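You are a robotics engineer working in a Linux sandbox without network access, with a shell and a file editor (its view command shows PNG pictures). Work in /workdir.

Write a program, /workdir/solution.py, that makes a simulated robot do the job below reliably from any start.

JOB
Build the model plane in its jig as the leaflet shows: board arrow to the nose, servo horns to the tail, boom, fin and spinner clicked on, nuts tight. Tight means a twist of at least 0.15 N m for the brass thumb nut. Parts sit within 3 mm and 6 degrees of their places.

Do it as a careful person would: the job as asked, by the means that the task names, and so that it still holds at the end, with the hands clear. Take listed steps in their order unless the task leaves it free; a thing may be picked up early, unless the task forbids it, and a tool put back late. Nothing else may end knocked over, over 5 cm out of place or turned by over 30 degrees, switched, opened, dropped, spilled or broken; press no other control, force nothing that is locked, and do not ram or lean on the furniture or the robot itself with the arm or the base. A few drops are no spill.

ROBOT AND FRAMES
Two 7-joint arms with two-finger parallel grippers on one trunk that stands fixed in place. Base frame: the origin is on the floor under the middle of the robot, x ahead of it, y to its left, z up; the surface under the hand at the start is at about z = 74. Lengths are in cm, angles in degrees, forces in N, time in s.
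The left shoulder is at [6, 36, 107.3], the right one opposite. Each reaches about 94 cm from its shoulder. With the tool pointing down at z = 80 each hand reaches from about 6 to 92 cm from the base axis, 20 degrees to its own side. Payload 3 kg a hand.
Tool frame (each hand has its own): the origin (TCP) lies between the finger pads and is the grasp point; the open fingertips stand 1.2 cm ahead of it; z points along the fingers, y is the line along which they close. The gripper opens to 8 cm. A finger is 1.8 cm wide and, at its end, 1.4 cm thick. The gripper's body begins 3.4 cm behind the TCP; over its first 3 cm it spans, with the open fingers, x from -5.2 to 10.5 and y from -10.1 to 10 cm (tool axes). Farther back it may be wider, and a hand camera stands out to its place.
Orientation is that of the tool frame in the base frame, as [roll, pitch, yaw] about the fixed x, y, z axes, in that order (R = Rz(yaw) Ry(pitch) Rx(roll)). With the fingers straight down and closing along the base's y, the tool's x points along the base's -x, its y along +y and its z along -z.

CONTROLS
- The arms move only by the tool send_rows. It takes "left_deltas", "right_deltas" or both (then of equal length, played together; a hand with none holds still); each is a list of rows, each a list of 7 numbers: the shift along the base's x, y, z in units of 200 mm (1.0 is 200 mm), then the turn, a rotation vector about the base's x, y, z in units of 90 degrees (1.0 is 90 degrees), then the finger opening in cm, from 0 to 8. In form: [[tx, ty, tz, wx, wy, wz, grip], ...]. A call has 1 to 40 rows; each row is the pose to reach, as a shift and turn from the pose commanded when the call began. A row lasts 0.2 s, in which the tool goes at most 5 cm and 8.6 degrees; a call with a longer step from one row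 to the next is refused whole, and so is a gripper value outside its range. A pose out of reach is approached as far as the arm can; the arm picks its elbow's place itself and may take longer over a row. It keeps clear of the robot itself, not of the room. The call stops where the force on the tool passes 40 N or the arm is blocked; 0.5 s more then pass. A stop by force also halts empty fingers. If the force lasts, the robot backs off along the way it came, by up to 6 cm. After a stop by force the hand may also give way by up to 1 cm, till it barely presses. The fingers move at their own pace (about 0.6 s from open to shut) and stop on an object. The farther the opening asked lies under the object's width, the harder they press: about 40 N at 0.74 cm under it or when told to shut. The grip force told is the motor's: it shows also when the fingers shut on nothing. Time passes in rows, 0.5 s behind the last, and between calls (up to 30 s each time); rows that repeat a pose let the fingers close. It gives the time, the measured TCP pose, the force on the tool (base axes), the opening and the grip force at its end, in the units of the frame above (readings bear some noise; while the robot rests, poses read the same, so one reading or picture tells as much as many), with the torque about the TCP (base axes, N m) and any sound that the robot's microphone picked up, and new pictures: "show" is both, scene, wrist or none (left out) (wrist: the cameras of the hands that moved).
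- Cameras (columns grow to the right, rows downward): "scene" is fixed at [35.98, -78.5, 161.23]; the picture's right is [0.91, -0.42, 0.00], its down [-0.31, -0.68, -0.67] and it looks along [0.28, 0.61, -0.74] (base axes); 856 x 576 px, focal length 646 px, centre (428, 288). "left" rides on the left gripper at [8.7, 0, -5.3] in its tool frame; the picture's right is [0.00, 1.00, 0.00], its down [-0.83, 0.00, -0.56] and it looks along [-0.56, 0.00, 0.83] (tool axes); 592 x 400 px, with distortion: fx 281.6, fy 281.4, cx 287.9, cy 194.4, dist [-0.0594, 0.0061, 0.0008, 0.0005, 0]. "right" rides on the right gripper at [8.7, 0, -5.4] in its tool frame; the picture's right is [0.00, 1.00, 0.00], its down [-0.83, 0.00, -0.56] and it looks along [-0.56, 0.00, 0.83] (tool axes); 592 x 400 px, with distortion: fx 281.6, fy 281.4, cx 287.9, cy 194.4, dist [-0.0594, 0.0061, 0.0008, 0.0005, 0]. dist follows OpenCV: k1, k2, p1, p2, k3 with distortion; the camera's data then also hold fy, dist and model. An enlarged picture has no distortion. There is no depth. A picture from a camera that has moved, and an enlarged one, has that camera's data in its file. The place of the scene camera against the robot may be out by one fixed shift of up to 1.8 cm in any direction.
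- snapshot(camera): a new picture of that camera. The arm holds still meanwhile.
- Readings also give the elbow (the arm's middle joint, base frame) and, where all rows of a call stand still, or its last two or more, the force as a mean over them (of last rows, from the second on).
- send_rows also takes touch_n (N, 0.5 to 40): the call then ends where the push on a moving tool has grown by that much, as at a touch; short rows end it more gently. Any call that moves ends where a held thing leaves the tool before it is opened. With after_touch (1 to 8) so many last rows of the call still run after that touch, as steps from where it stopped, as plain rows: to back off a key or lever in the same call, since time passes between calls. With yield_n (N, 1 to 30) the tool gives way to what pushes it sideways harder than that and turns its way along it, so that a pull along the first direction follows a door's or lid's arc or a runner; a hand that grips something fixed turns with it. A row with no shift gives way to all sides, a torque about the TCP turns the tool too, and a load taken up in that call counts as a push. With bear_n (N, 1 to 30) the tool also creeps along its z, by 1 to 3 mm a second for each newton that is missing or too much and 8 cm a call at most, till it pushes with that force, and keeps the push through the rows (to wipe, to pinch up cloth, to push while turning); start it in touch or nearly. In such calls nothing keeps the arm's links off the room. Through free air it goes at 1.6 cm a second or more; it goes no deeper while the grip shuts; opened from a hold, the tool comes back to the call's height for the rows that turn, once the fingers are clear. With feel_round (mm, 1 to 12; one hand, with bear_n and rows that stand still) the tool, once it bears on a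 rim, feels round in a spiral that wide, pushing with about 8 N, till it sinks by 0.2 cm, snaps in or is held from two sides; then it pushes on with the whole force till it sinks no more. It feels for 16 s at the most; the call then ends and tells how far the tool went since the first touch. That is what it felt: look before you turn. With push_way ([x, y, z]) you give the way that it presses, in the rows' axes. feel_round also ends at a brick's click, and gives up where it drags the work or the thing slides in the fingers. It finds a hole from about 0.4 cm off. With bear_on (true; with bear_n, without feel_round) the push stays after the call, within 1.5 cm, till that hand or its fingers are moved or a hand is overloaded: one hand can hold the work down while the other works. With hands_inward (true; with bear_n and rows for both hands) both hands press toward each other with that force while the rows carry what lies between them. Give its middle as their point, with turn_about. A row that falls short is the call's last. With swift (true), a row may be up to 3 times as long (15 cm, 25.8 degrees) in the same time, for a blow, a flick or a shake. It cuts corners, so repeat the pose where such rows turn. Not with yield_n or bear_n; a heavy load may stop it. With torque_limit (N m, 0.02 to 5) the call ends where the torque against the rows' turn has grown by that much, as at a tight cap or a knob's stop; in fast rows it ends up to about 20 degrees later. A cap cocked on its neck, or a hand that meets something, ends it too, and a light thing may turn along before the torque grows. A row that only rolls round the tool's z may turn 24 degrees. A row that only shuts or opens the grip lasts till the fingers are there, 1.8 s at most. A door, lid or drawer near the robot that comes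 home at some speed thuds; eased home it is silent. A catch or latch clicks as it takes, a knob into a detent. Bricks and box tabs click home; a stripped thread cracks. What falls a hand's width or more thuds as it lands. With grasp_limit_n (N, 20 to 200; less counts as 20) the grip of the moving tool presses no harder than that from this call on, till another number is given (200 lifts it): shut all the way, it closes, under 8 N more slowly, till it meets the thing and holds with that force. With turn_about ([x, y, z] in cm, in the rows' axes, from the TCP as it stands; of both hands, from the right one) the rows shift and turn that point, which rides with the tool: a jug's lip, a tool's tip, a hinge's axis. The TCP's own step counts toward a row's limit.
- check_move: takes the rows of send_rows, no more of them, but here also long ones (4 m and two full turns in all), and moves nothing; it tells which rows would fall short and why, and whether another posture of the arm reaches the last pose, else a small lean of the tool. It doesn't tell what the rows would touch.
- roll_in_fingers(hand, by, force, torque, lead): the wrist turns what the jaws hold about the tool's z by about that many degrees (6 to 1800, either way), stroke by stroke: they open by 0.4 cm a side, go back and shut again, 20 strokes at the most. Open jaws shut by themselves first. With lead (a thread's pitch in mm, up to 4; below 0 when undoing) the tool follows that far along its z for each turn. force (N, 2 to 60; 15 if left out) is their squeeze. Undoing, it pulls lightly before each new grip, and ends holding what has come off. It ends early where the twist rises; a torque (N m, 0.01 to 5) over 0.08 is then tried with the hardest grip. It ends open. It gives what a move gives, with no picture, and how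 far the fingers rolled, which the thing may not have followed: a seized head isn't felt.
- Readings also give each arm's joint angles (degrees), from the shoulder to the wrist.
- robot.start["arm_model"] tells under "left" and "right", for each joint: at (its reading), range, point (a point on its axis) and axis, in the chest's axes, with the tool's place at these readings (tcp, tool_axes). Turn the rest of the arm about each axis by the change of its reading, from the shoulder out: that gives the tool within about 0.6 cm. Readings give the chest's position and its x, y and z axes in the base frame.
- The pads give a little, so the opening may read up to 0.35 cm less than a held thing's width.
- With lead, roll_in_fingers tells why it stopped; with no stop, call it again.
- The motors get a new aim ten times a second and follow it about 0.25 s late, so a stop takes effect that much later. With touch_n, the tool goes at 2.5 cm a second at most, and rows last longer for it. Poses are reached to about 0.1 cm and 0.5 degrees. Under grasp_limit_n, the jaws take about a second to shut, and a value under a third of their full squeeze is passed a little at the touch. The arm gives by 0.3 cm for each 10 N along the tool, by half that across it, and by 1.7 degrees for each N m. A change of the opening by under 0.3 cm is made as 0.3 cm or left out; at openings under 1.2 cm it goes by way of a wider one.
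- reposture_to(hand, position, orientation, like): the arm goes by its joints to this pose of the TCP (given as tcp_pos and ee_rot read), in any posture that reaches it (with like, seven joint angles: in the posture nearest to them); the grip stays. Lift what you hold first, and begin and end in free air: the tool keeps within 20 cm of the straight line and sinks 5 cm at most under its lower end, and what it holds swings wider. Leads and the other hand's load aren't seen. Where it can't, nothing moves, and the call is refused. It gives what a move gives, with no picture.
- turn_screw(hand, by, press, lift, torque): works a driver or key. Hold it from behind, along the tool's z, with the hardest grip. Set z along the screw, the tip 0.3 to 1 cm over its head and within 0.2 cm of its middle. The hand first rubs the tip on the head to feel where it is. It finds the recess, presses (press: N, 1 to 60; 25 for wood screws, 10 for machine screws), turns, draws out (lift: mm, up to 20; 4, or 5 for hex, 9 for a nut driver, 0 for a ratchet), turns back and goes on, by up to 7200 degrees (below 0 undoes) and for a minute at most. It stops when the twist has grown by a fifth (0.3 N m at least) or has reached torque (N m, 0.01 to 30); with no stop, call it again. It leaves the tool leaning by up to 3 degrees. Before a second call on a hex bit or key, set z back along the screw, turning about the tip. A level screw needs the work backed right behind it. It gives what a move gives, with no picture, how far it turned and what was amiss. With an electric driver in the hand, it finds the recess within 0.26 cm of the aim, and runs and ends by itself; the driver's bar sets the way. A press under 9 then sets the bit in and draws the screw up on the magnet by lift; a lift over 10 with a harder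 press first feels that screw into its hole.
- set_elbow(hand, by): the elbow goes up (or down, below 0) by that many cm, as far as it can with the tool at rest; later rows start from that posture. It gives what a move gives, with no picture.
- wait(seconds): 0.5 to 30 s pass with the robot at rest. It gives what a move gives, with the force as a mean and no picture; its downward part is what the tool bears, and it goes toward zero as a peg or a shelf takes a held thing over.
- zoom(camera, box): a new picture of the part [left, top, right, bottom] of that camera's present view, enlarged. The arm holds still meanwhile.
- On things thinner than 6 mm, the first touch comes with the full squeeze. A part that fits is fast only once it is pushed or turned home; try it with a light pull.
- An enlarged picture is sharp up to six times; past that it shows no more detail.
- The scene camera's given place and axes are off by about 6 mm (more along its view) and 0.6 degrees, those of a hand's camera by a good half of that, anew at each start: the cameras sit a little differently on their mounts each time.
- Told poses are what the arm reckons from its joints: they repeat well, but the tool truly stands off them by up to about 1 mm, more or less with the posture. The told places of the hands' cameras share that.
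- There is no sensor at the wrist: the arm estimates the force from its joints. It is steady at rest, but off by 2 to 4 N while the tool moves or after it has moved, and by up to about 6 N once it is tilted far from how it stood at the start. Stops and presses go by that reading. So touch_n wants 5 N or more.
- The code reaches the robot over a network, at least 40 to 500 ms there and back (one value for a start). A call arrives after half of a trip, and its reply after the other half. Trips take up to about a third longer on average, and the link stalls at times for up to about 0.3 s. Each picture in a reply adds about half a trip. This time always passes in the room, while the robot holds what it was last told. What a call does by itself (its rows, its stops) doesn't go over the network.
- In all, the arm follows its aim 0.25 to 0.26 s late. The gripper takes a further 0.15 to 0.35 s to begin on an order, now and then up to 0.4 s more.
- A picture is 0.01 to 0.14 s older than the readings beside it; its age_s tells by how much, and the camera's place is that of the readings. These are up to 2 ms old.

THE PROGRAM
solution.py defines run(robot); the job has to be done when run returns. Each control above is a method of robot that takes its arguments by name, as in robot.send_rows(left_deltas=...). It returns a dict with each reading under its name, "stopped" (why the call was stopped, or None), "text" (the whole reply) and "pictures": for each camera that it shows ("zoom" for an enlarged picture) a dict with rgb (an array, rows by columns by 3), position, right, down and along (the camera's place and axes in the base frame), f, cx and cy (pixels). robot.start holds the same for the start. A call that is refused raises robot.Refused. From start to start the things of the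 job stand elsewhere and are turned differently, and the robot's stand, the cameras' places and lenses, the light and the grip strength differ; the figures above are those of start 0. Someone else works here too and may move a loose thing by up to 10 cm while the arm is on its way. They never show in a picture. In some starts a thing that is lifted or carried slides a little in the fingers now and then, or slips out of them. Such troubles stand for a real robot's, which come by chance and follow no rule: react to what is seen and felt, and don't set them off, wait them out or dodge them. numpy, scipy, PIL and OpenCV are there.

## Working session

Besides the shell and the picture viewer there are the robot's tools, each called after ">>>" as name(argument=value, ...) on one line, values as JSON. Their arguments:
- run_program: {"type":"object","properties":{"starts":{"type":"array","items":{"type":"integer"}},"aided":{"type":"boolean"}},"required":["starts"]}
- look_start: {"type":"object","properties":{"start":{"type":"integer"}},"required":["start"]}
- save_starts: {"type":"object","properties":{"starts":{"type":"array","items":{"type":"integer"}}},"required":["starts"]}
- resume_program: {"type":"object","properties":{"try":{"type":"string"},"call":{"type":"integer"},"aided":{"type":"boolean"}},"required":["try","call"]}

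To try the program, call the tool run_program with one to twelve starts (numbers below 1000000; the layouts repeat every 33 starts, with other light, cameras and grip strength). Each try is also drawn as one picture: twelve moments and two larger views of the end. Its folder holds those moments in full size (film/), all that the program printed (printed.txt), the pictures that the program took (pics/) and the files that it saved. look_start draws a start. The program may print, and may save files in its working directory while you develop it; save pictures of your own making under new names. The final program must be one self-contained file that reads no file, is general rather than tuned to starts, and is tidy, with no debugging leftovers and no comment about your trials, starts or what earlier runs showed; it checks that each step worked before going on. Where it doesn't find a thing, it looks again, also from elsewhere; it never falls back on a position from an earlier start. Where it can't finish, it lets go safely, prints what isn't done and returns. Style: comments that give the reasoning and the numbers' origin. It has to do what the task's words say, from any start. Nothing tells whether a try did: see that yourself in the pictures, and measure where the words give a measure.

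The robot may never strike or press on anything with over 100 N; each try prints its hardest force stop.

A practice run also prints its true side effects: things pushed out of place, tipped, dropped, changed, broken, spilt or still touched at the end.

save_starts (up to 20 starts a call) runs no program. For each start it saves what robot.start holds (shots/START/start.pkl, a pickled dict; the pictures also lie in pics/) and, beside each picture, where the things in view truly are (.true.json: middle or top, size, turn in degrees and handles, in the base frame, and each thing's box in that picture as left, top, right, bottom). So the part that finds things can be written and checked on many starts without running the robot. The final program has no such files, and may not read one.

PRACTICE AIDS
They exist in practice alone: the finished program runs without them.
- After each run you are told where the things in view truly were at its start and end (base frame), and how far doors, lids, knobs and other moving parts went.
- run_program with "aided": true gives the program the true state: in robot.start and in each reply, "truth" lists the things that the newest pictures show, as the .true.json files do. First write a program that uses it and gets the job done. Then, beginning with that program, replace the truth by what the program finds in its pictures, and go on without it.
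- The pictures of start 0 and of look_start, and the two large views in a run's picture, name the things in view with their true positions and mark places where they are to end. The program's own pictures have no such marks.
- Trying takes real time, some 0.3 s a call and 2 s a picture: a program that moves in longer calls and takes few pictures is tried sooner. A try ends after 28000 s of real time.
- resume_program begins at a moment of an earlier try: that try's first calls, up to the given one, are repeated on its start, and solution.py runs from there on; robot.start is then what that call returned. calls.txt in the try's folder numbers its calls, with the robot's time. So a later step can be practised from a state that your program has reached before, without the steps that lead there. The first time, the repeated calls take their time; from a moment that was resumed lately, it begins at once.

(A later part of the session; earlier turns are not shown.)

```bash
cd /workdir && cat src/a_geom.py src/b_kit.py
```

```text
import heapq
import itertools
import time
from functools import cached_property

import cv2
import numpy as np
from scipy.spatial import ConvexHull, cKDTree
from scipy.spatial.transform import Rotation

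# ----------------------------------------------------------------------------------------------
# Poses and shapes.  Lengths are in cm, angles in degrees, poses are 4 x 4 matrices.
# ----------------------------------------------------------------------------------------------

X, Y, Z = np.eye(3)


def unit(v):
    v = np.asarray(v, float)
    return v / (np.linalg.norm(v, axis=-1, keepdims=True) + 1e-12)


def rotation(vector):
    """Rotation matrix of a rotation vector in radians."""
    return cv2.Rodrigues(np.asarray(vector, float))[0]


def spin(axis, angles):
    """Rotation matrices about one axis, for an array of angles in radians."""
    K = np.cross(np.eye(3), axis)
    return np.eye(3) + np.sin(angles)[..., None, None] * K + (1 - np.cos(angles))[..., None, None] * (K @ K)


def rotvec(R):
    return Rotation.from_matrix(R[:3, :3]).as_rotvec()


def shift(x=0.0, y=0.0, z=0.0):
    T = np.eye(4)
    T[:3, 3] = x, y, z
    return T


def turn(axis, degrees):
    T = np.eye(4)
    T[:3, :3] = rotation(np.asarray(axis, float) * np.radians(degrees))
    return T


def pose(R, p):
    T = np.eye(4)
    T[:3, :3], T[:3, 3] = R[:3, :3], p
    return T


def inv(T):
    return pose(T[:3, :3].T, -T[:3, :3].T @ T[:3, 3])


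def apply(T, points):
    return np.asarray(points, float) @ T[:3, :3].T + T[:3, 3]


def nudge(v):
    """The pose for six numbers: a shift, then a rotation vector in radians."""
    return pose(rotation(v[3:]), v[:3])


def angle_between(A, B):
    return np.degrees(np.arccos(np.clip((np.trace(A[:3, :3].T @ B[:3, :3]) - 1) / 2, -1, 1)))


def blend(A, B, s):
    """The pose that lies the fraction s of the way from A to B."""
    return pose(rotation(s * rotvec(B[:3, :3] @ A[:3, :3].T)) @ A[:3, :3], A[:3, 3] + s * (B[:3, 3] - A[:3, 3]))


def ring(x, y, z, r, n=32):
    a = np.arange(n) * 2 * np.pi / n
    return np.c_[x + r * np.cos(a), y + r * np.sin(a), np.full(n, z)]


class Solid:
    """A convex body, given by its corners, with the name of its colour."""

    def __init__(self, points, paint, traced=True):
        self.hull = ConvexHull(np.asarray(points, float))
        self.points = self.hull.points[self.hull.vertices]
        _, first, self.face = np.unique(self.hull.equations.round(4) + 0.0, axis=0, return_index=True,
                                        return_inverse=True)
        self.planes = self.hull.equations[first]
        self.paint, self.traced = paint, traced

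    def edges(self):
        """Each edge as its two ends and the normals of the two faces that meet in it."""
        hull, face = self.hull, self.face.ravel()
        for i, neighbours in enumerate(hull.neighbors):
            for k, j in enumerate(neighbours):
                if i < j and face[i] != face[j]:
                    a, b = hull.points[np.delete(hull.simplices[i], k)]
                    yield a, b, hull.equations[i, :3], hull.equations[j, :3]


def box(x0, x1, y0, y1, z0, z1, paint, radius=0.0, traced=True):
    """A block, with its edges rounded to that radius."""
    if not radius:
        return Solid(list(itertools.product((x0, x1), (y0, y1), (z0, z1))), paint, traced)
    low, high = np.minimum([x0, y0, z0], [x1, y1, z1]), np.maximum([x0, y0, z0], [x1, y1, z1])
    octant = unit([v for v in itertools.product(range(5), repeat=3) if sum(v) == 4])
    signs = np.array(list(itertools.product((-1, 1), repeat=3)))
    return Solid(np.vstack([np.where(s > 0, high - radius, low + radius) + radius * s * octant for s in signs]),
                 paint, traced)


def lathe(x, y, profile, paint, n=32, frame=None, traced=True):
    """A round body about an upright axis, from (height, radius) pairs."""
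    points = np.vstack([ring(x, y, z, r, n) for z, r in profile])
    return Solid(points if frame is None else apply(frame, points), paint, traced)


def slab(outline, z0, z1, paint, frame=None, traced=True):
    points = np.array([(x, y, z) for x, y in outline for z in (z0, z1)], float)
    return Solid(points if frame is None else apply(frame, points), paint, traced)


def mark(outline, z, paint, frame=None, up=1):
    """A flat patch on a face: a label, a stripe or the mouth of a hole."""
    points = np.array([(p[0], p[1], z) for p in outline], float)
    frame = np.eye(4) if frame is None else frame
    return apply(frame, points), up * frame[:3, 2], paint


def hole(x, y, z, r, frame=None, up=1):
    return mark(ring(x, y, z, r, 20), z, "hole", frame, up)


def rectangle(x0, x1, y0, y1):
    return [(x0, y0), (x1, y0), (x1, y1), (x0, y1)]


class Shape:
    """A thing made of convex solids and flat marks, with its edges cut into short pieces."""

    def __init__(self, solids, marks=(), step=0.08, slack=0.03):
        self.solids, self.marks, self.slack = list(solids), list(marks), slack
        self.planes = np.vstack([s.planes for s in self.solids])
        self.starts = np.cumsum([0] + [len(s.planes) for s in self.solids[:-1]])
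        self.points = np.vstack([s.points for s in self.solids])
        low, high = self.points.min(0), self.points.max(0)
        self.middle, self.size = (low + high) / 2, high - low
        self.radius = np.linalg.norm(self.points - self.middle, axis=1).max()
        edges = [(*e, i) for i, s in enumerate(self.solids) if s.traced for e in s.edges()]
        edges += [(a, b, normal, normal, -1) for points, normal, _ in self.marks
                  for a, b in zip(points, np.roll(points, 1, 0))]
        self.at = np.zeros((0, 3))
        if edges:
            self._cut(*(np.array(column) for column in zip(*edges)), step)

    def _cut(self, a, b, n1, n2, owner, step):
        length = np.linalg.norm(b - a, axis=1)
        count = np.ceil(length / step).astype(int)
        i = np.repeat(np.arange(len(a)), count)
        s = (np.arange(len(i)) - np.repeat(np.cumsum(count) - count, count) + 0.5) / count[i]
        at, n1, n2 = a[i] + s[:, None] * (b - a)[i], n1[i], n2[i]
        # Where another solid lies on one of its faces, an edge is a seam or a soft inner corner.
        seam = (self.depth(at + 0.004 * n1 - 0.004 * unit(n2 - n1 * np.sum(n1 * n2, 1, keepdims=True))) > 0) \
            | (self.depth(at + 0.004 * n2 - 0.004 * unit(n1 - n2 * np.sum(n1 * n2, 1, keepdims=True))) > 0)
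        keep = ~seam
        self.at, self.n1, self.n2, i = at[keep], n1[keep], n2[keep], i[keep]
        self.along, self.length, self.owner = unit(b - a)[i], (length / count)[i], owner[i]
        # Faces that meet at under 28 degrees stand for a curved surface: only its outline shows.
        self.smooth = (np.sum(self.n1 * self.n2, 1) > 0.88) & (self.owner >= 0)

    def surface(self, spacing):
        """Points strewn evenly over the outside, with their normals and paints."""
        points, normals, paints = [], [], []
        for solid in self.solids:
            a, b, c = solid.hull.points[solid.hull.simplices].transpose(1, 0, 2)
            area = np.cumsum(np.linalg.norm(np.cross(b - a, c - a), axis=1)) / 2
            k = np.arange(np.ceil(area[-1] / spacing ** 2)) + 0.5
            i = np.searchsorted(area, k / len(k) * area[-1])
            # Steps by the powers of the plastic number fill a square without clumps.
            uv = k[:, None] * (0.754878, 0.569840) % 1
            uv = np.where(uv.sum(1, keepdims=True) > 1, 1 - uv, uv)
            points.append(a[i] + uv[:, :1] * (b - a)[i] + uv[:, 1:] * (c - a)[i])
            normals.append(solid.hull.equations[i, :3])
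            paints += [solid.paint] * len(i)
        points, normals, paints = np.vstack(points), np.vstack(normals), np.array(paints, object)
        for outline, normal, paint in self.marks:
            flat = np.delete(np.arange(3), np.abs(normal).argmax())
            for i in np.flatnonzero((np.abs((points - outline[0]) @ normal) < 0.01) & (normals @ normal > 0.9)):
                if cv2.pointPolygonTest(outline[:, flat].astype(np.float32), tuple(points[i, flat]), False) >= 0:
                    paints[i] = paint
        outside = self.depth(points + 0.02 * normals) < 0
        return points[outside], normals[outside], paints[outside]

    @cached_property
    def cloud(self):
        """Points on faces and edges, close enough that no corner of a finger slips far between them."""
        points = np.vstack([self.points, self.at, self.surface(max(0.3, self.radius / 40))[0]])
        return points[np.unique(np.floor(points / 0.3), axis=0, return_index=True)[1]]

    def depth(self, points):
        """How deep each point lies in the shape; negative outside, and then never an overestimate of the gap."""
        out = np.empty(len(points))
        for k in range(0, len(points), 2000):
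            heights = points[k:k + 2000] @ self.planes[:, :3].T + self.planes[:, 3]
            out[k:k + 2000] = -np.maximum.reduceat(heights, self.starts, axis=1).min(1)
        return out

    def hides(self, eye, points, grown=-0.012):
        """Which points the shape, grown by that much, hides from the eye (all in the shape's frame)."""
        rays = points - eye
        s = np.clip((self.middle - eye) @ rays.T / np.sum(rays * rays, 1), 0, 1)
        near = np.flatnonzero(np.linalg.norm(eye + s[:, None] * rays - self.middle, axis=1) < self.radius + grown + 0.1)
        hidden = np.zeros(len(points), bool)
        if len(near):
            slope = (rays[near] @ self.planes[:, :3].T).astype(np.float32)
            slope[slope == 0] = 1e-9
            t = -(self.planes[:, :3] @ eye + self.planes[:, 3] - grown).astype(np.float32) / slope
            enter = np.maximum.reduceat(np.where(slope < 0, t, 0), self.starts, axis=1)
            leave = np.minimum.reduceat(np.where(slope > 0, t, 1), self.starts, axis=1)
            hidden[near] = (np.maximum(enter, 0) < np.minimum(leave, 1)).any(1)
        return hidden


# ----------------------------------------------------------------------------------------------
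# The kit.  All sizes were measured by fitting these shapes to enlarged pictures from several sides.
# The plane's frame has its origin on the table under the tray's middle, x to the nose, y to port.
# A part's own axes are the plane's when it is mounted; motor, propeller and spinner have z along the shaft.
# ----------------------------------------------------------------------------------------------

SIDES = (-1, 1)
FLOOR, PAD_TOP, SHAFT_Z = 6.85, 7.325, 8.75


def peg(x, y, r, z0, z1, paint="white"):
    return lathe(x, y, [(z0, r), (z1 - 0.15, r), (z1, r - 0.1)], paint, 16)


def disc(z0, z1, r, chamfer, paint):
    return lathe(0, 0, [(z0, r - chamfer), (z0 + chamfer, r), (z1 - chamfer, r), (z1, r - chamfer)], paint)


def pocket(x, y, a, b, top):
    """Four walls with a lead-in, round an opening of half sizes a and b."""
    walls = []
    for k in range(4):
        near, wide = (a, b + 0.27) if k % 2 == 0 else (b, a)
        section = ((near, FLOOR), (near + 0.27, FLOOR), (near + 0.27, top), (near + 0.12, top), (near, top - 0.19))
        walls.append(Solid(apply(shift(x, y) @ turn(Z, 90 * k), [(u, v, z) for v in (-wide, wide) for u, z in section]),
                           "white"))
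    return walls


def fuselage_shape():
    solids = [box(-12.9, 12.9, -4.4, 4.4, 6.58, FLOOR, "white", traced=False),
              box(-17.4, -13, -1.2, 1.2, 6.58, PAD_TOP, "white"),
              box(13, 16, -2.3, 2.3, 6.58, FLOOR, "white"),
              box(14.83, 15.76, -0.69, 0.69, FLOOR, 7.32, "white"),
              box(12.7, 13, -2.0, 2.0, 9.13, 9.95, "white"),
              *pocket(-10.4, 0, 1.15, 2.05, 7.45), *pocket(9.2, 0, 3.15, 1.55, 7.65)]
    for s in SIDES:
        solids += [box(-13, 13, s * 4.22, s * 4.5, 6.58, 9.13, "white"),
                   box(s * 12.72, s * 13, -4.22, 4.22, 6.58, 9.13, "white"),
                   box(0.31, 5.5, s * 4.5, s * 6.5, 6.58, PAD_TOP, "white"),
                   box(12.7, 13.96, s * 2.0, s * 2.3, FLOOR, 9.95, "white"),
                   box(13.58, 13.96, s * 1.49, s * 2.0, FLOOR, 9.95, "white"),
                   peg(1.8, s * 1.8, 0.2, FLOOR, 9.255), peg(-1.8, s * 1.8, 0.2, FLOOR, 9.255),
                   peg(1.6, s * 5.5, 0.3, PAD_TOP, 9.3), peg(4.0, s * 5.5, 0.29, PAD_TOP, 12.16),
                   peg(-15.21 + s, 0, 0.3, PAD_TOP, 8.95), *pocket(-5.8, s * 1.7, 1.45, 0.71, 7.85)]
    return Shape(solids, step=0.12)


def jig_shape():
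    solids = [box(-30, 14, -3, 3, 0, 0.75, "wood"), box(-0.8, 2.2, -14.6, 14.6, 0, 0.74, "wood"),
              box(-29.4, -28.2, -1.6, 1.6, 0.75, 7.3, "wood"), box(-16, -14.8, -1.2, 1.2, 0.75, 6.58, "wood")]
    for s in SIDES:
        solids += [box(-0.8, 2.2, s * 13.4, s * 14.6, 0.74, 7.3, "wood"),
                   box(s * 11.6, s * 12.8, -5.2, 5.2, 0.75, 6.58, "wood")]
        for t in SIDES:
            solids += [box(s * 11.6, s * 12.8, t * 4.5, t * 5.2, 6.58, 7.66, "wood"),
                       box(s * 12.8, s * 13.6, t * 2.8, t * 4.2, 5.2, 7.66, "wood")]
    return Shape(solids, step=0.2)


def through(places, top, r):
    """Both mouths of holes that go right through."""
    return [hole(x, y, z, r, up=up) for x, y in places for z, up in ((top, 1), (0, -1))]


def sheet(root, tip, z0, z1, frame=None):
    """A cardboard panel and its black leading edge, from (trailing x, leading x, span) at root and tip."""
    (t0, l0, y0), (t1, l1, y1) = root, tip
    along = unit([l1 - l0, y1 - y0])
    inward = 0.78 * np.sign(y1 - y0) * np.array([-along[1], along[0]])
    strip = [(l0, y0), (l1, y1), tuple(np.array([l1, y1]) + inward), (l0 - 0.78 / abs(along[1]), y0)]
    marks = [mark(strip, z, "black", frame, up) for z, up in ((z1, 1), (z0, -1))]
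    return slab([(t0, y0), (l0, y0), (l1, y1), (t1, y1)], z0, z1, "card", frame), marks


def wing_shape(s, paint):
    panel, marks = sheet((-6.2, 2.65, s * 0.9), (-5.68, -0.87, s * 13.55), 0, 0.3)
    tip = [(-5.77, s * 11.22), (-1.17, s * 11.22), (-1.8, s * 13.55), (-5.68, s * 13.55)]
    return Shape([box(-2.4, 2.4, -0.9, 0.9, 0, 3.0, "grey"), panel],
                 marks + [mark(tip, 0.3, paint)] + through([(-1.2, 0), (1.2, 0)], 3.0, 0.34), step=0.12)


def tailplane_shape():
    (a, marks_a), (b, marks_b) = (sheet((-2.61, 2.66, s * 0.8), (-2.61, 0.27, s * 7.61), 0, 0.3) for s in SIDES)
    return Shape([box(-2.2, 2.2, -0.8, 0.8, 0, 1.2, "grey"), a, b],
                 marks_a + marks_b + through([(-1.2, 0), (1.2, 0)], 1.2, 0.3), step=0.1)


def fin_shape():
    panel, marks = sheet((-2.2, 2.22, 1.4), (-3.0, -0.76, 8.0), -0.15, 0.15, turn(X, 90))
    return Shape([box(-2.2, 2.2, -0.9, 0.9, 0, 1.4, "grey"), panel],
                 marks + [hole(s * 1.2, 0, 0, 0.3, up=-1) for s in SIDES])


def boom_shape():
    return Shape([box(-2, 2, -1, 1, 0, 2, "orange"), box(-11.42, -2, -0.7, 0.7, 0, 1.4, "orange"),
                  box(-15.8, -11.42, -1, 1, 0, 1.4, "orange")]
                 + [peg(-13.6 + 1.2 * s, 0, 0.25, 1.4, 3.8, "orange") for s in SIDES],
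                 through([(-1, 0), (1, 0)], 2, 0.34), step=0.1)


def board_shape():
    arrow = [(-0.18, -0.3), (0.92, -0.3), (0.92, -0.9), (2.32, 0), (0.92, 0.9), (0.92, 0.3), (-0.18, 0.3)]
    return Shape([box(-2.5, 2.5, -2.5, 2.5, 0, 0.16, "mint"), box(-1.7, -0.5, -0.6, 0.6, 0.16, 0.28, "black")]
                 + [box(-1.1, 1.1, s * 2.0, s * 2.5, 0.16, 1.1, "black") for s in SIDES],
                 [mark(arrow, 0.16, "red")] + through([(1.8 * s, 1.8 * t) for s in SIDES for t in SIDES], 0.16, 0.255))


def servo_shape():
    return Shape([box(-1.4, 1.4, -0.65, 0.65, 0, 2.6, "slate"), box(-1.95, 1.95, -0.64, 0.64, 1.85, 2.05, "slate"),
                  lathe(-0.7, 0, [(2.6, 0.62), (3.0, 0.62)], "slate"), lathe(0.1, 0, [(2.6, 0.3), (2.9, 0.3)], "slate"),
                  lathe(-0.7, 0, [(3.0, 0.45), (3.58, 0.45)], "white"), box(-2.48, -0.7, -0.28, 0.28, 3.36, 3.55, "white")],
                 [mark(rectangle(-1, 1, 0.6, 1.5), s * 0.65, "white", turn(X, 90), s) for s in SIDES], step=0.06)


def motor_shape():
    return Shape([box(-1.9, 1.9, -1.9, 1.9, 0, 0.4, "black"), lathe(0, 0, [(0.4, 1.4), (2.82, 1.4), (3.0, 1.2)], "red"),
                  lathe(0, 0, [(3.0, 0.6), (3.35, 0.6)], "steel"), peg(0, 0, 0.25, 3.35, 5.48, "steel")])


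def propeller_shape():
    # Stations along a blade: radius, half chord, and how far the twist lifts one edge.
    stations = [(0.65, 0.4, 0.18), (1.6, 0.6, 0.27), (2.8, 0.82, 0.34), (4.0, 0.85, 0.29), (5.3, 0.74, 0.21),
                (6.5, 0.55, 0.13), (7.1, 0.39, 0.07), (7.58, 0.1, 0.02)]
    solids = [lathe(0, 0, [(0, 0.75), (1, 0.75)], "black")]
    for s in SIDES:
        solids += [Solid([(s * x, s * e * w, 0.52 + e * lift + t) for x, w, lift in pair for e in SIDES
                          for t in (-0.03, 0.03)], "yellow" if pair[0][0] > 6 else "black")
                   for pair in zip(stations, stations[1:])]
    return Shape(solids, through([(0, 0)], 1, 0.29))


def spinner_shape():
    profile = [(0, 1.1), (1.16, 1.1), (1.7, 1.01), (2.2, 0.8), (2.6, 0.52), (2.8, 0.28), (2.88, 0.05)]
    return Shape([lathe(0, 0, profile, "white")], [hole(0, 0, 0, 0.29, up=-1)], step=0.05)


def nut_shape():
    return Shape([disc(0.35, 1.3, 1.2, 0.05, "brass"), lathe(0, 0, [(0, 0.7), (0.35, 0.7)], "brass")],
                 through([(0, 0)], 1.3, 0.387), step=0.05)


def spacer_shape():
    return Shape([disc(0, 1.3, 0.6, 0.05, "blue")], through([(0, 0)], 1.3, 0.286), step=0.04)


def battery_shape():
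    return Shape([box(-3.1, 3.1, -1.5, 1.5, 0, 2.2, "yellow", 0.25)],
                 [mark(rectangle(-2.22, 2.22, -1.11, 1.11), 2.2, "label")])


def receiver_shape():
    return Shape([box(-1.1, 1.1, -2, 2, 0, 1.8, "purple", 0.15)])


def bridge_shape():
    return Shape([box(-1.3, 1.3, -6.7, 6.7, 0, 0.79, "orange")], through([(0, -5.5), (0, 5.5)], 0.79, 0.36))


FUSELAGE, JIG = fuselage_shape(), jig_shape()
SIDEWAYS = turn(Z, 90) @ turn(X, 90)
# The leaflet is an A3 sheet that leans back by 32 degrees on a stand; its origin is the middle of its foot.
LEAFLET = Shape([slab([(0, 0), (15.74, 25.19), (18.5, 0)], -21, 21, "white", SIDEWAYS)], step=0.3)
# What may stand on the next bench, which begins 55 cm ahead of the tray's middle.
NEXT_BENCH = Shape([box(58, 80, -40, 45, 0, 7, "blue"), box(58, 80, 15, 45, 7, 28, "blue")], step=1.0)
```

```bash
cd /workdir && cat src/d_kinds.py src/e_chain.py src/f_arm.py
```

```text
# ----------------------------------------------------------------------------------------------
# The parts: how each can lie, where it can be held, and where it goes.
# ----------------------------------------------------------------------------------------------

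def spins(count):
    return [turn(Z, 360 * k / count) for k in range(count)]


def site(axis, x, y, z, cost=0.0):
    """Two opposite faces (or lines, on a round body) for the pads: those of this box across that axis.
    The cost marks a poorer hold, such as one far from where the part is pushed home."""
    return axis, np.array([x, y, z], float), cost


class Kind:
    """`rests` are the ways it lies on the table as turns about x and y, the `usual` first ones being those of a
    part that was laid out rather than dropped.  `alike` are the turns that leave it looking the same."""

    def __init__(self, name, shape, keys, rests, sites, alike=1, usual=1, halves=(0,)):
        self.name, self.shape, self.keys, self.sites, self.usual = name, shape, keys.split(), sites, usual
        self.alike, self.round, self.halves = spins(alike), alike > 4, halves
        # Cardboard buckles under the jaws' full force; 20 N is the least that they can be limited to.
        self.squeeze = 20 if any(solid.paint == "card" for solid in shape.solids) else 200
        turns = [turn(X, a) @ turn(Y, b) for a, b in rests]
        self.rests = [shift(0, 0, -apply(R, shape.points)[:, 2].min()) @ R for R in turns]

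    def same(self, A, B, cm, degrees):
        """Whether two poses of it agree that well."""
        slant = np.degrees(np.arccos(np.clip(A[:3, 2] @ B[:3, 2], -1, 1)))
        return np.linalg.norm(apply(A, self.shape.middle) - apply(B, self.shape.middle)) < cm \
            and (slant if self.round else min(angle_between(A @ S, B) for S in self.alike)) < degrees

    def nearest(self, T, to):
        """Of the poses that look like T, the one that is turned most like `to`."""
        return min((T @ S for S in self.alike), key=lambda A: angle_between(A, to))

    def levelled(self, T):
        """The same pose, but of a round part on its side with its y axis level."""
        if self.round and abs(T[2, 2]) < 0.7:
            return T @ turn(Z, np.degrees(np.arctan2(-T[2, 1], -T[2, 0])))
        return T

    def grounded(self, T, z):
        """The pose raised or lowered to rest on the level z."""
        return shift(0, 0, z - apply(T, self.shape.points)[:, 2].min()) @ T

    def settled(self, T, z):
        """The pose that it comes to when let go on the level z."""
        ups = np.array([S[:3, :3] @ rest[2, :3] for rest in self.rests for S in self.alike]) @ T[:3, :3].T
        middle = apply(T, self.shape.middle)
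        rock = pose(rotation(np.cross(ups[ups[:, 2].argmax()], Z)), middle) @ shift(*-middle)
        return self.levelled(self.grounded(rock @ T, z))

    @cached_property
    def grips(self):
        """Half a turn brings a round part's grips onto those with the fingers swapped."""
        grips = []
        for site, sign in itertools.product(self.sites, SIDES[self.round:]):
            y, z, x = np.roll(np.eye(3), -site[0], 0)
            square = pose(np.c_[sign * x, sign * y, z], site[1].mean(1))
            grips += [Grip(self.shape, site, square @ turn(Y, angle)) for angle in range(0, 360, 10)]
        return grips

    def pinches(self, up):
        """Grips from about `up` (in its own frame), along its faces and at any slant that the jaws can make good;
        the squarest come first."""
        skews = (0,) if self.round and abs(up[2]) > 0.7 else range(-45, 46, 15)
        slants = [(turn(Z, skew) @ turn(X, roll) @ turn(Y, pitch), (skew / 25) ** 2 + (roll / 15) ** 2 + (pitch / 50) ** 2)
                  for skew, roll, pitch in itertools.product(skews, range(-20, 21, 10), range(-30, 51, 10))]
        found = []
        for site, sign in itertools.product(self.sites, SIDES[self.round:]):
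            y = sign * np.eye(3)[site[0]]
            if abs(y @ up) < 0.25:
                x = unit(np.cross(up, y))
                room = max(np.abs(x) @ np.ptp(site[1], axis=1) - 1.2, 0)
                for along in np.linspace(-room / 2, room / 2, 1 + int(np.ceil(room / 1.5))):
                    square = pose(np.c_[x, y, np.cross(x, y)], site[1].mean(1) + along * x)
                    found += [(cost + site[2] / 3 + abs(along) / 8, site, square @ slant) for slant, cost in slants]
        return (Grip(self.shape, site, T) for _, site, T in sorted(found, key=lambda f: f[0]))

    @cached_property
    def patterns(self):
        """For each rest, by the first of the key paints that shows in it."""
        return [[next(p for p in (Pattern(self.shape, rest, key, side=side) for key in self.keys) if p.shows)
                 for side in self.halves] for rest in self.rests]


UP, OVER, LEFT, RIGHT, FRONT, BACK = (0, 0), (180, 0), (90, 0), (-90, 0), (0, 90), (0, -90)

SERVO = Kind("servo", servo_shape(), "white", [UP, LEFT, RIGHT],
             [site(1, (-1.4, 1.4), (-0.65, 0.65), (0, 2.6)), site(0, (-1.95, 1.95), (-0.64, 0.64), (1.85, 2.05), 1)])
RECEIVER = Kind("receiver", receiver_shape(), "purple", [UP, LEFT, FRONT],
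                [site(1, (-0.95, 0.95), (-2, 2), (0.15, 1.65)), site(0, (-1.1, 1.1), (-1.85, 1.85), (0.15, 1.65))], 2)
BATTERY = Kind("battery", battery_shape(), "yellow", [UP, OVER, LEFT],
               [site(1, (-2.85, 2.85), (-1.5, 1.5), (0.25, 1.95)), site(0, (-3.1, 3.1), (-1.25, 1.25), (0.25, 1.95), 1)], 2)
SPACER = Kind("spacer", spacer_shape(), "blue", [UP, FRONT], [site(1, (0, 0), (-0.6, 0.6), (0.05, 1.25))], 24)
BOARD = Kind("board", board_shape(), "mint", [UP, OVER],
             [site(1, (-1.1, 1.1), (-2.5, 2.5), (0, 1.1)),
              *[site(0, (-1.1, 1.1), (y - 0.25, y + 0.25), (0.16, 1.1), 2) for y in (-2.25, 2.25)]])
BOOM = Kind("boom", boom_shape(), "orange", [UP, LEFT, RIGHT],
            [site(1, (-2, 2), (-1, 1), (0, 2)), site(2, (-2, 2), (-1, 1), (0, 2), 2),
             *[site(axis, (x - 2.3, x + 2.3), (-0.7, 0.7), (0, 1.4), 1) for axis in (1, 2) for x in (-4.4, -9)],
             site(1, (-15.8, -11.4), (-1, 1), (0, 1.4), 2), site(0, (-15.05, -12.15), (0, 0), (1.4, 3.65), 2)], usual=3)
TAILPLANE = Kind("tailplane", tailplane_shape(), "card", [UP, OVER],
                 [site(1, (-2.2, 2.2), (-0.8, 0.8), (0.3, 1.2)), site(0, (-2.2, 2.2), (-0.8, 0.8), (0.3, 1.2), 0.5)],
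                 halves=SIDES)
FIN = Kind("fin", fin_shape(), "card", [(96.4, 0), (-96.4, 0), UP],
           [site(0, (-2.2, 2.2), (-0.9, 0.9), (0, 1.4)), site(1, (-2.2, 2.2), (-0.9, 0.9), (0, 1.4)),
            site(2, (-2.2, 2.2), (-0.9, -0.3), (0, 1.4), 2), site(2, (-2.2, 2.2), (0.3, 0.9), (0, 1.4), 2)], usual=2)
WINGS = [Kind(f"{paint}-tipped wing", wing_shape(s, paint), paint + " card", [UP, (180 + 12 * s, 0)],
              [site(1, (-2.4, 2.4), (-0.9, 0.9), (0.3, 3)), site(0, (-2.4, 2.4), (-0.9, 0.9), (0.3, 3), 0.3)])
         for s, paint in ((1, "red"), (-1, "green"))]
BRIDGE = Kind("bridge", bridge_shape(), "orange", [UP],
              [site(0, (-1.3, 1.3), (y - 2, y + 2), (0, 0.79), abs(y) / 3) for y in (0, 4.7)], 2)
NUT = Kind("thumb nut", nut_shape(), "brass", [UP, OVER, FRONT], [site(1, (0, 0), (-1.2, 1.2), (0.4, 1.25))], 24)
MOTOR = Kind("motor", motor_shape(), "red", [UP, (0, 101.7)], [site(1, (0, 0), (-1.4, 1.4), (0.4, 2.82))], 4)
PROPELLER = Kind("propeller", propeller_shape(), "black", [UP], [site(1, (0, 0), (-0.75, 0.75), (0, 1))], 2)
SPINNER = Kind("spinner", spinner_shape(), "white", [(0, 97), UP], [site(1, (0, 0), (-1.1, 1.1), (0, 1.16))], 24, usual=2)

# Large and distinct parts are looked for first, so that their pixels can't be taken for a smaller one's.
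KIT = [*WINGS, TAILPLANE, FIN, BOOM, BRIDGE, BATTERY, PROPELLER, MOTOR, BOARD, RECEIVER, *[NUT] * 2, *[SPACER] * 4,
       *[SERVO] * 2, SPINNER]


class Part:
    """One piece of the kit.  T is its pose (None while unknown), `in_hand` its pose in the tool that holds it.
    `pushes` counts how often it was let go in its place without being home."""

    def __init__(self, kind):
        self.kind, self.shape = kind, kind.shape
        self.T, self.in_hand, self.last_seen, self.pushes, self.mounted = None, None, None, 0, False

    def lose(self, near):
        self.T, self.in_hand, self.last_seen, self.pushes = None, None, near, 0


class Step:
    """One part's place, as a pose in the frame of what it goes on: an earlier step's part, or else the fuselage.

    It comes in against `out` (in that frame) and is guided over the last `lead` cm.  `fix` is how it is made fast.
    """

    def __init__(self, kind, place, lead, on=None, out=Z, fix=None):
        self.kind, self.place, self.lead, self.on, self.out, self.fix = kind, place, lead, on, np.array(out), fix
        self.part = None


def leaflet_steps():
    """The steps in the leaflet's order.  Heights are sums of the parts' own; leads are those of pegs and pockets."""
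    boom = Step(BOOM, shift(-15.21, 0, PAD_TOP), 1.63, fix="click")
    motor = Step(MOTOR, shift(13.09, 0, SHAFT_Z) @ turn(Y, 90), 3.1)
    return [*[Step(SERVO, shift(-5.8, 1.7 * s, FLOOR), 1.0) for s in SIDES],
            Step(RECEIVER, shift(-10.4, 0, FLOOR), 0.6), Step(BATTERY, shift(9.2, 0, FLOOR), 0.8),
            *[Step(SPACER, shift(1.8 * s, 1.8 * t, FLOOR), 2.4) for s in SIDES for t in SIDES],
            Step(BOARD, shift(0, 0, FLOOR + 1.3), 1.1), boom,
            Step(TAILPLANE, shift(-13.6, 0, 1.4), 2.4, boom), Step(FIN, shift(-13.6, 0, 2.6), 1.2, boom, fix="click"),
            *[Step(wing, shift(2.8, 5.5 * s, PAD_TOP), 4.84) for wing, s in zip(WINGS, (1, -1))],
            Step(BRIDGE, shift(4.0, 0, PAD_TOP + 3.0), 1.84),
            *[Step(NUT, shift(4.0, 5.5 * s, PAD_TOP + 3.79), 1.05, fix="thread") for s in SIDES], motor,
            Step(PROPELLER, shift(0, 0, 3.35), 2.13, motor), Step(SPINNER, shift(0, 0, 4.35), 1.13, motor, fix="click")]


# ----------------------------------------------------------------------------------------------
# The arm's joints and the gripper's shape.
# ----------------------------------------------------------------------------------------------

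DOWN = turn(Y, 180)

# The gripper in its tool frame, from the given figures and from pictures of it.  A finger is drawn from its pad outward.
FINGER = Shape([box(-0.9, 0.9, 0, 1.47, -0.6, 1.2, "black"),
                slab([(0.85, -0.5), (1.55, -0.5), (2.6, -2.1), (1.75, -2.1)], -1.0, 1.0, "white", SIDEWAYS),
                box(-1.05, 1.05, 1.2, 2.6, -3.4, -2.1, "white")], step=0.3, slack=0.08)
PALM = Shape([slab([(s * x, z) for s in SIDES for x, z in ((1.8, -3.4), (2.1, -4.2), (2.7, -9))], -10.3, 10.3, "white", turn(X, 90)),
              box(-5.2, -2, -1.7, 1.7, -8, -4.6, "black"),
              slab([(7.2, -6.3), (9.5, -5), (10.75, -6.85), (8.55, -8.25)], -1.4, 1.4, "black", turn(X, 90)),
              slab([(2.5, -8.9), (8.3, -6.7), (8.5, -7.7), (2.5, -10)], -1.4, 1.4, "black", turn(X, 90)),
              lathe(0, 0, [(-11, 3.4), (-9, 3.4)], "white", 10), lathe(0, 0, [(-17, 4.6), (-11, 4.6)], "white", 10),
              box(-3.2, 3.2, 0, 9.3, -14.7, -11.3, "white")], step=1.0, slack=0.08)


def fingers(T, opening):
    """The two fingers as (shape, pose) pairs; nothing else of the gripper shows in its camera."""
    return [(FINGER, T @ turn(Z, angle) @ shift(0, opening / 2, 0)) for angle in (0, 180)]


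def swing(axis, p, q):
    """The angle about the axis that takes p to q."""
    return np.arctan2(np.cross(p, q) @ axis, np.sum(p * q, -1) - (p @ axis) * (q @ axis))


def two_swings(outer, inner, p, q):
    """Angles about two square axes that take p to q, inner one first: both answers, on a new first axis."""
    with np.errstate(invalid="ignore"):
        rest = np.sqrt(np.sum(p * p, -1) - (p @ inner) ** 2 - (q @ outer) ** 2)
    between = (p @ inner)[..., None] * inner + (q @ outer)[..., None] * outer \
        + np.stack([rest, -rest])[..., None] * np.cross(outer, inner)
    return swing(outer, between, q), swing(inner, p, between)


class Chain:
    """The seven joints of one arm.  The first three meet in the shoulder, the fifth and sixth in the wrist."""

    def __init__(self, start, side):
        model = start["arm_model"][side]
        chest = pose(np.array(start["chest axes"], float).T, start["chest position"])
        self.at, self.range = np.array(model["at"], float), np.array(model["range"], float)
        self.points, self.axes = apply(chest, model["point"]), unit(np.array(model["axis"]) @ chest[:3, :3].T)
        self.tool = chest @ pose(Rotation.from_matrix(np.array(model["tool_axes"]).T).as_matrix(), model["tcp"])
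        self.shoulder = self.points[0]

    def links(self, q):
        """How each link has moved from where the model shows it."""
        T, out = np.eye(4), []
        for point, axis, angle in zip(self.points, self.axes, np.radians(q - self.at)):
            R = rotation(axis * angle)
            T = T @ pose(R, point - R @ point)
            out.append(T)
        return out

    def forward(self, q):
        return self.links(q)[-1] @ self.tool

    def balls(self, q):
        """Centres and radii of balls that enclose elbow, forearm and wrist.  The wrist bulges along joint 6, and
        the housing of joint 7 ends 29 cm behind the TCP."""
        links = self.links(q)
        elbow, wrist = (apply(links[k], self.points[k]) for k in (3, 4))
        across = 6.5 * links[4][:3, :3] @ self.axes[5]
        fore = wrist + 0.3 * (elbow - wrist)
        housing = apply(links[6] @ self.tool, [(0, 0, -11), (0, 0, -19), (0, 0, -26)])
        return (np.array([elbow, (elbow + wrist) / 2, fore + across, fore - across, wrist + across, wrist - across,
                          wrist, *housing]), np.array([11, 9, 6, 6, 6, 6, 6.5, 6, 6.5, 6.5]))

    def solutions(self, T, last):
        """The postures that reach T with these angles of joint 7, in closed form (Paden and Kahan)."""
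        a, S, P4, W, P7 = self.axes, *self.points[[0, 3, 4, 6]]
        moved = T @ inv(self.tool)
        R = moved[:3, :3] @ spin(a[6], -np.radians(last - self.at[6]))
        to_shoulder = S - apply(moved, P7) - R @ (W - P7)
        u, v = W - P4, S - P4
        bend = swing(a[3], u, v)
        with np.errstate(invalid="ignore"):
            d4 = bend - np.sign(bend) * np.arccos((u @ u + v @ v - np.sum(to_shoulder ** 2, 1))
                                                  / (2 * np.linalg.norm(u) * np.linalg.norm(v)))
        d5, d6 = two_swings(a[4], a[5], np.einsum("nij,ni->nj", R, to_shoulder), spin(a[3], -d4) @ v - u)
        upper = R @ np.swapaxes(spin(a[3], d4) @ spin(a[4], d5) @ spin(a[5], d6), -1, -2)
        d1, d2 = two_swings(a[0], a[1], a[2], upper @ a[2])
        d3 = swing(a[2], a[1], np.swapaxes(spin(a[0], d1) @ spin(a[1], d2), -1, -2) @ upper @ a[1])
        q = np.stack(np.broadcast_arrays(*np.degrees(np.broadcast_arrays(d1, d2, d3, d4, d5, d6)),
                                         last - self.at[6]), -1).reshape(-1, 7) + self.at
        middle = self.range.mean(1)
        q = (q - middle + 180) % 360 - 180 + middle
        return q[np.isfinite(q).all(1)]

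    def strain(self, q, reserve):
        """How awkward postures are: elbow swung aside, joints near their ends, arm stretched (straight at 27).
        Those with less than `reserve` degrees left in a joint are ruled out."""
        # The elbow's bend follows from the distance alone, so it may come closer to its end than the others.
        margin = np.minimum(q - self.range[:, 0], self.range[:, 1] - q + (0, 0, 0, 4, 0, 0, 0))
        aside = np.sin(np.radians(q[:, 1])) * np.sin(np.radians(q[:, 2]))
        cost = (aside / 0.45) ** 2 + (q[:, 2] / 90) ** 2 + (q[:, 4] / 110) ** 4 \
            + np.sum((np.maximum(28 - margin, 0) / 16) ** 2, 1) + (np.maximum(70 - q[:, 3], 0) / 22) ** 2
        return np.where((margin.min(1) > reserve) & (q[:, 3] > 26 + 2 * reserve), cost, np.inf)

    def posture(self, T, near=None, reserve=7):
        """The least awkward posture for T (of those like `near`) and its strain, or (None, inf)."""
        # Where the arm lies in one plane, its elbow swings far for a tiny turn of joint 7: look closely there.
        flat = -np.degrees(swing(self.axes[6], self.points[4] - self.points[6],
                                 apply(self.tool @ inv(T), self.shoulder) - self.points[6])) + self.at[6]
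        close = np.r_[0, np.outer(SIDES, 0.02 * 1.35 ** np.arange(19)).ravel()]
        best, last = (None, np.inf), np.r_[np.arange(*self.range[6], 4.0), flat + close, flat + 180 + close]
        for _ in range(3):
            q = self.solutions(T, last)
            cost = self.strain(q, reserve)
            rank = cost if near is None else cost + np.sum(((q - near) / 25) ** 2, 1)
            if not np.isfinite(cost).any():
                break
            best = q[rank.argmin()], cost[rank.argmin()]
            if abs(best[0][2]) < 5 and near is None:
                break
            last = best[0][6] + close
        return best


# ----------------------------------------------------------------------------------------------
# Keeping clear of things, and moving an arm.
# ----------------------------------------------------------------------------------------------

class Trouble(Exception):
    """A step went wrong and may be tried again; the message says what was seen or felt."""


class Failure(Exception):
    """The job can't go on."""


class Obstacles:
    """Things to keep clear of, as (shape, pose) pairs, in a room whose table and walls go with the plane's frame."""

    FAR = 2.5
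    # The wall behind the tail stands 65 cm or more from the tray's middle, the one behind the leaflet 45 cm.
    WALLS = np.array([(1, 0, 0, 64.5), (0, -1, 0, 44)], float)

    def __init__(self, plane, things):
        self.plane, self.things = plane, things
        self.points = np.vstack([apply(T, shape.cloud) for shape, T in things]).astype(np.float32)
        self.walls = self.WALLS @ inv(plane)

    def beside(self, shape, T):
        """These obstacles and one more."""
        return Obstacles(self.plane, [*self.things, (shape, T)])

    @cached_property
    def tree(self):
        return cKDTree(self.points)

    def _room(self, points, radii=0):
        walls = (points @ self.walls[:, :3].T + self.walls[:, 3]).min(1)
        return (np.minimum(walls, points[:, 2] - self.plane[2, 3]) - radii).min()

    def _local(self, T, low, high):
        local = (self.points - T[:3, 3].astype(np.float32)) @ T[:3, :3].astype(np.float32)
        for k in range(3):
            local = local[(local[:, k] > low[k] - self.FAR) & (local[:, k] < high[k] + self.FAR)]
        return local

    def gap(self, shape, T):
        """The gap between a shape and the things, up to FAR."""
        local = self._local(T, shape.middle - shape.size / 2, shape.middle + shape.size / 2)
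        return -shape.depth(local).max(initial=-self.FAR)

    def hand_gaps(self, T, opening):
        """The gaps of the fingers to things, and of the gripper's body to things, table and walls."""
        local = self._local(T, (-5.2, -10.3, -17), (10.75, 10.3, 1.2))
        near = local[(np.abs(local[:, 0]) < 1 + self.FAR) & (local[:, 2] > -3.4 - self.FAR)]
        near[:, 1] = np.abs(near[:, 1]) - opening / 2
        tips = -FINGER.depth(near[near[:, 1] < 2.6 + self.FAR]).max(initial=-self.FAR)
        body = -PALM.depth(local[local[:, 2] < -3.4 + self.FAR]).max(initial=-self.FAR)
        return tips, min(body, self._room(apply(T, PALM.points)))

    def arm_gap(self, balls, other):
        """The gap of an arm's balls to the room and the things; to the other arm's balls 4 cm more are kept."""
        centres, radii = balls
        apart = np.linalg.norm(centres[:, None] - other[0], axis=2) - radii[:, None] - other[1] - 4
        things = self.tree.query(centres[2:], distance_upper_bound=12)[0] - radii[2:]
        return min(apart.min(), things.min(), self._room(centres, radii + 1))


class Arm:
    """One arm with its gripper and camera.  `aim` is the pose last commanded, `tool` the one last read."""

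    def __init__(self, robot, side):
        self.robot, self.side = robot, side
        self.chain, self.camera = Chain(robot.start, side), Camera()
        self.read(robot.start)
        self.aim, self.opening, self.clicked = self.tool, 8.0, False
        lens = robot.start["pictures"][side]
        self.lens = Picture(lens, self.camera)
        self.mount = inv(self.tool) @ self.lens.told
        # It waits high up by its own shoulder, where the other arm never needs to go.
        self.parking = shift(36, 34 if side == "left" else -40, 112) @ DOWN
        self.parked = self.chain.posture(self.parking)[0]

    def balls(self, q):
        """Balls round the arm and its gripper, for the other arm to avoid."""
        centres, radii = self.chain.balls(q)
        return np.vstack([centres, apply(self.chain.forward(q), [(2, 0, -6)])]), np.r_[radii, 11]

    def read(self, reply):
        value = {key[len(self.side) + 1:]: reply[key] for key in reply if key.startswith(self.side + "_")}
        self.tool = pose(Rotation.from_euler("xyz", value["ee_rot"], degrees=True).as_matrix(), value["tcp_pos"])
        self.q, self.gap = np.array(value["joint angles"], float), value["finger_gap"]
        self.force = np.array(value.get("mean force", value["contact_force"]), float)
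        self.reply = reply

    def call(self, control, **arguments):
        reply = getattr(self.robot, control)(**arguments)
        if self.side + "_tcp_pos" in reply:
            self.read(reply)
        self.clicked |= any(sound in str(reply.get("heard")) for sound in ("snap", "click"))
        return reply

    def rows(self, poses, opening=None, **options):
        """Goes through the poses; returns why it was stopped, if it was."""
        self.opening = self.opening if opening is None else float(np.clip(opening, 0, 8))
        deltas = [[*((T - self.aim)[:3, 3] / 20), *(rotvec(T @ inv(self.aim)) / (np.pi / 2)), self.opening] for T in poses]
        reply = self.call("send_rows", **{self.side + "_deltas": np.array(deltas).tolist()}, **options)
        self.aim = self.tool if reply["stopped"] or "bear_n" in options else poses[-1]
        if "left the tool" in (reply["stopped"] or ""):
            raise Trouble(reply["stopped"])
        return reply["stopped"]

    def line(self, T, step=3.0, start=None):
        """Poses from the aim to T, at most `step` cm and twice as many degrees apart."""
        start = self.aim if start is None else start
        count = int(np.clip(np.ceil(max(np.linalg.norm((T - start)[:3, 3]), angle_between(T, start) / 2) / step), 1, 30))
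        return [blend(start, T, (k + 1) / count) for k in range(count)]

    def go(self, T, step=1.5, **options):
        """Goes straight to T, where nothing should be in the way."""
        if np.abs(T - self.aim).max() > 1e-4 and self.rows(self.line(T, step), **options):
            raise Trouble(self.reply["stopped"])

    def feel(self, T, newtons=6.0, step=0.2):
        """Goes slowly toward T till it touches something; returns how far it still is from there."""
        start, way = self.aim, (T - self.aim)[:3, 3]
        if self.rows(self.line(T, step), touch_n=newtons):
            self.aim = blend(start, T, (self.tool - start)[:3, 3] @ way / (way @ way + 1e-9))
        return (T - self.tool)[:3, 3]

    def bear(self, way, newtons, **options):
        """Pushes that way with this force, going along as far as things give."""
        self.rows([self.aim] * 3, bear_n=newtons, push_way=way.tolist(), **options)

    def jaws(self, opening):
        if abs(opening - self.opening) > 0.01:
            self.rows([self.aim], opening)

    def shut(self, newtons):
        self.rows([self.aim] * 2, 0, grasp_limit_n=newtons)

    def swing_to(self, q, T, depth=0):
        """Goes by its joints to the posture q of the pose T, in two halves where the robot refuses the whole."""
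        try:
            reply = self.call("reposture_to", hand=self.side, position=T[:3, 3].tolist(), like=q.tolist(),
                              orientation=Rotation.from_matrix(T[:3, :3]).as_euler("xyz", degrees=True).tolist())
        except self.robot.Refused as refusal:
            if depth > 1:
                raise Trouble(f"the {self.side} arm can't go there: {refusal}")
            half = (self.q + q) / 2
            self.swing_to(half, self.chain.forward(half), depth + 1)
            return self.swing_to(q, T, depth + 1)
        self.aim = self.tool if reply["stopped"] else T
        if reply["stopped"]:
            raise Trouble(reply["stopped"])

    def camera_pose(self, T):
        return T @ self.mount @ self.camera.error

    def picture(self, middle=None, radius=0.0):
        """A picture: the whole view, or enlarged round a ball.  Past six times, it would show no more detail."""
        if middle is None:
            data = self.call("snapshot", camera=self.side)["pictures"][self.side]
        else:
            size, local = np.array([self.lens.width, self.lens.height]), apply(inv(self.camera_pose(self.tool)), middle)
            span = size * np.clip(2 * radius * self.lens.f / max(local[2], 3) / size[1], 1 / 6, 1)
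            corner = np.clip(self.lens.pixels(local) - span / 2, 0, size - span)
            box = np.r_[np.floor(corner), np.minimum(np.ceil(corner + span), size)].astype(int).tolist()
            data = self.call("zoom", camera=self.side, box=box)["pictures"]["zoom"]
        return Picture(data, self.camera, fingers(self.tool, self.gap))
```

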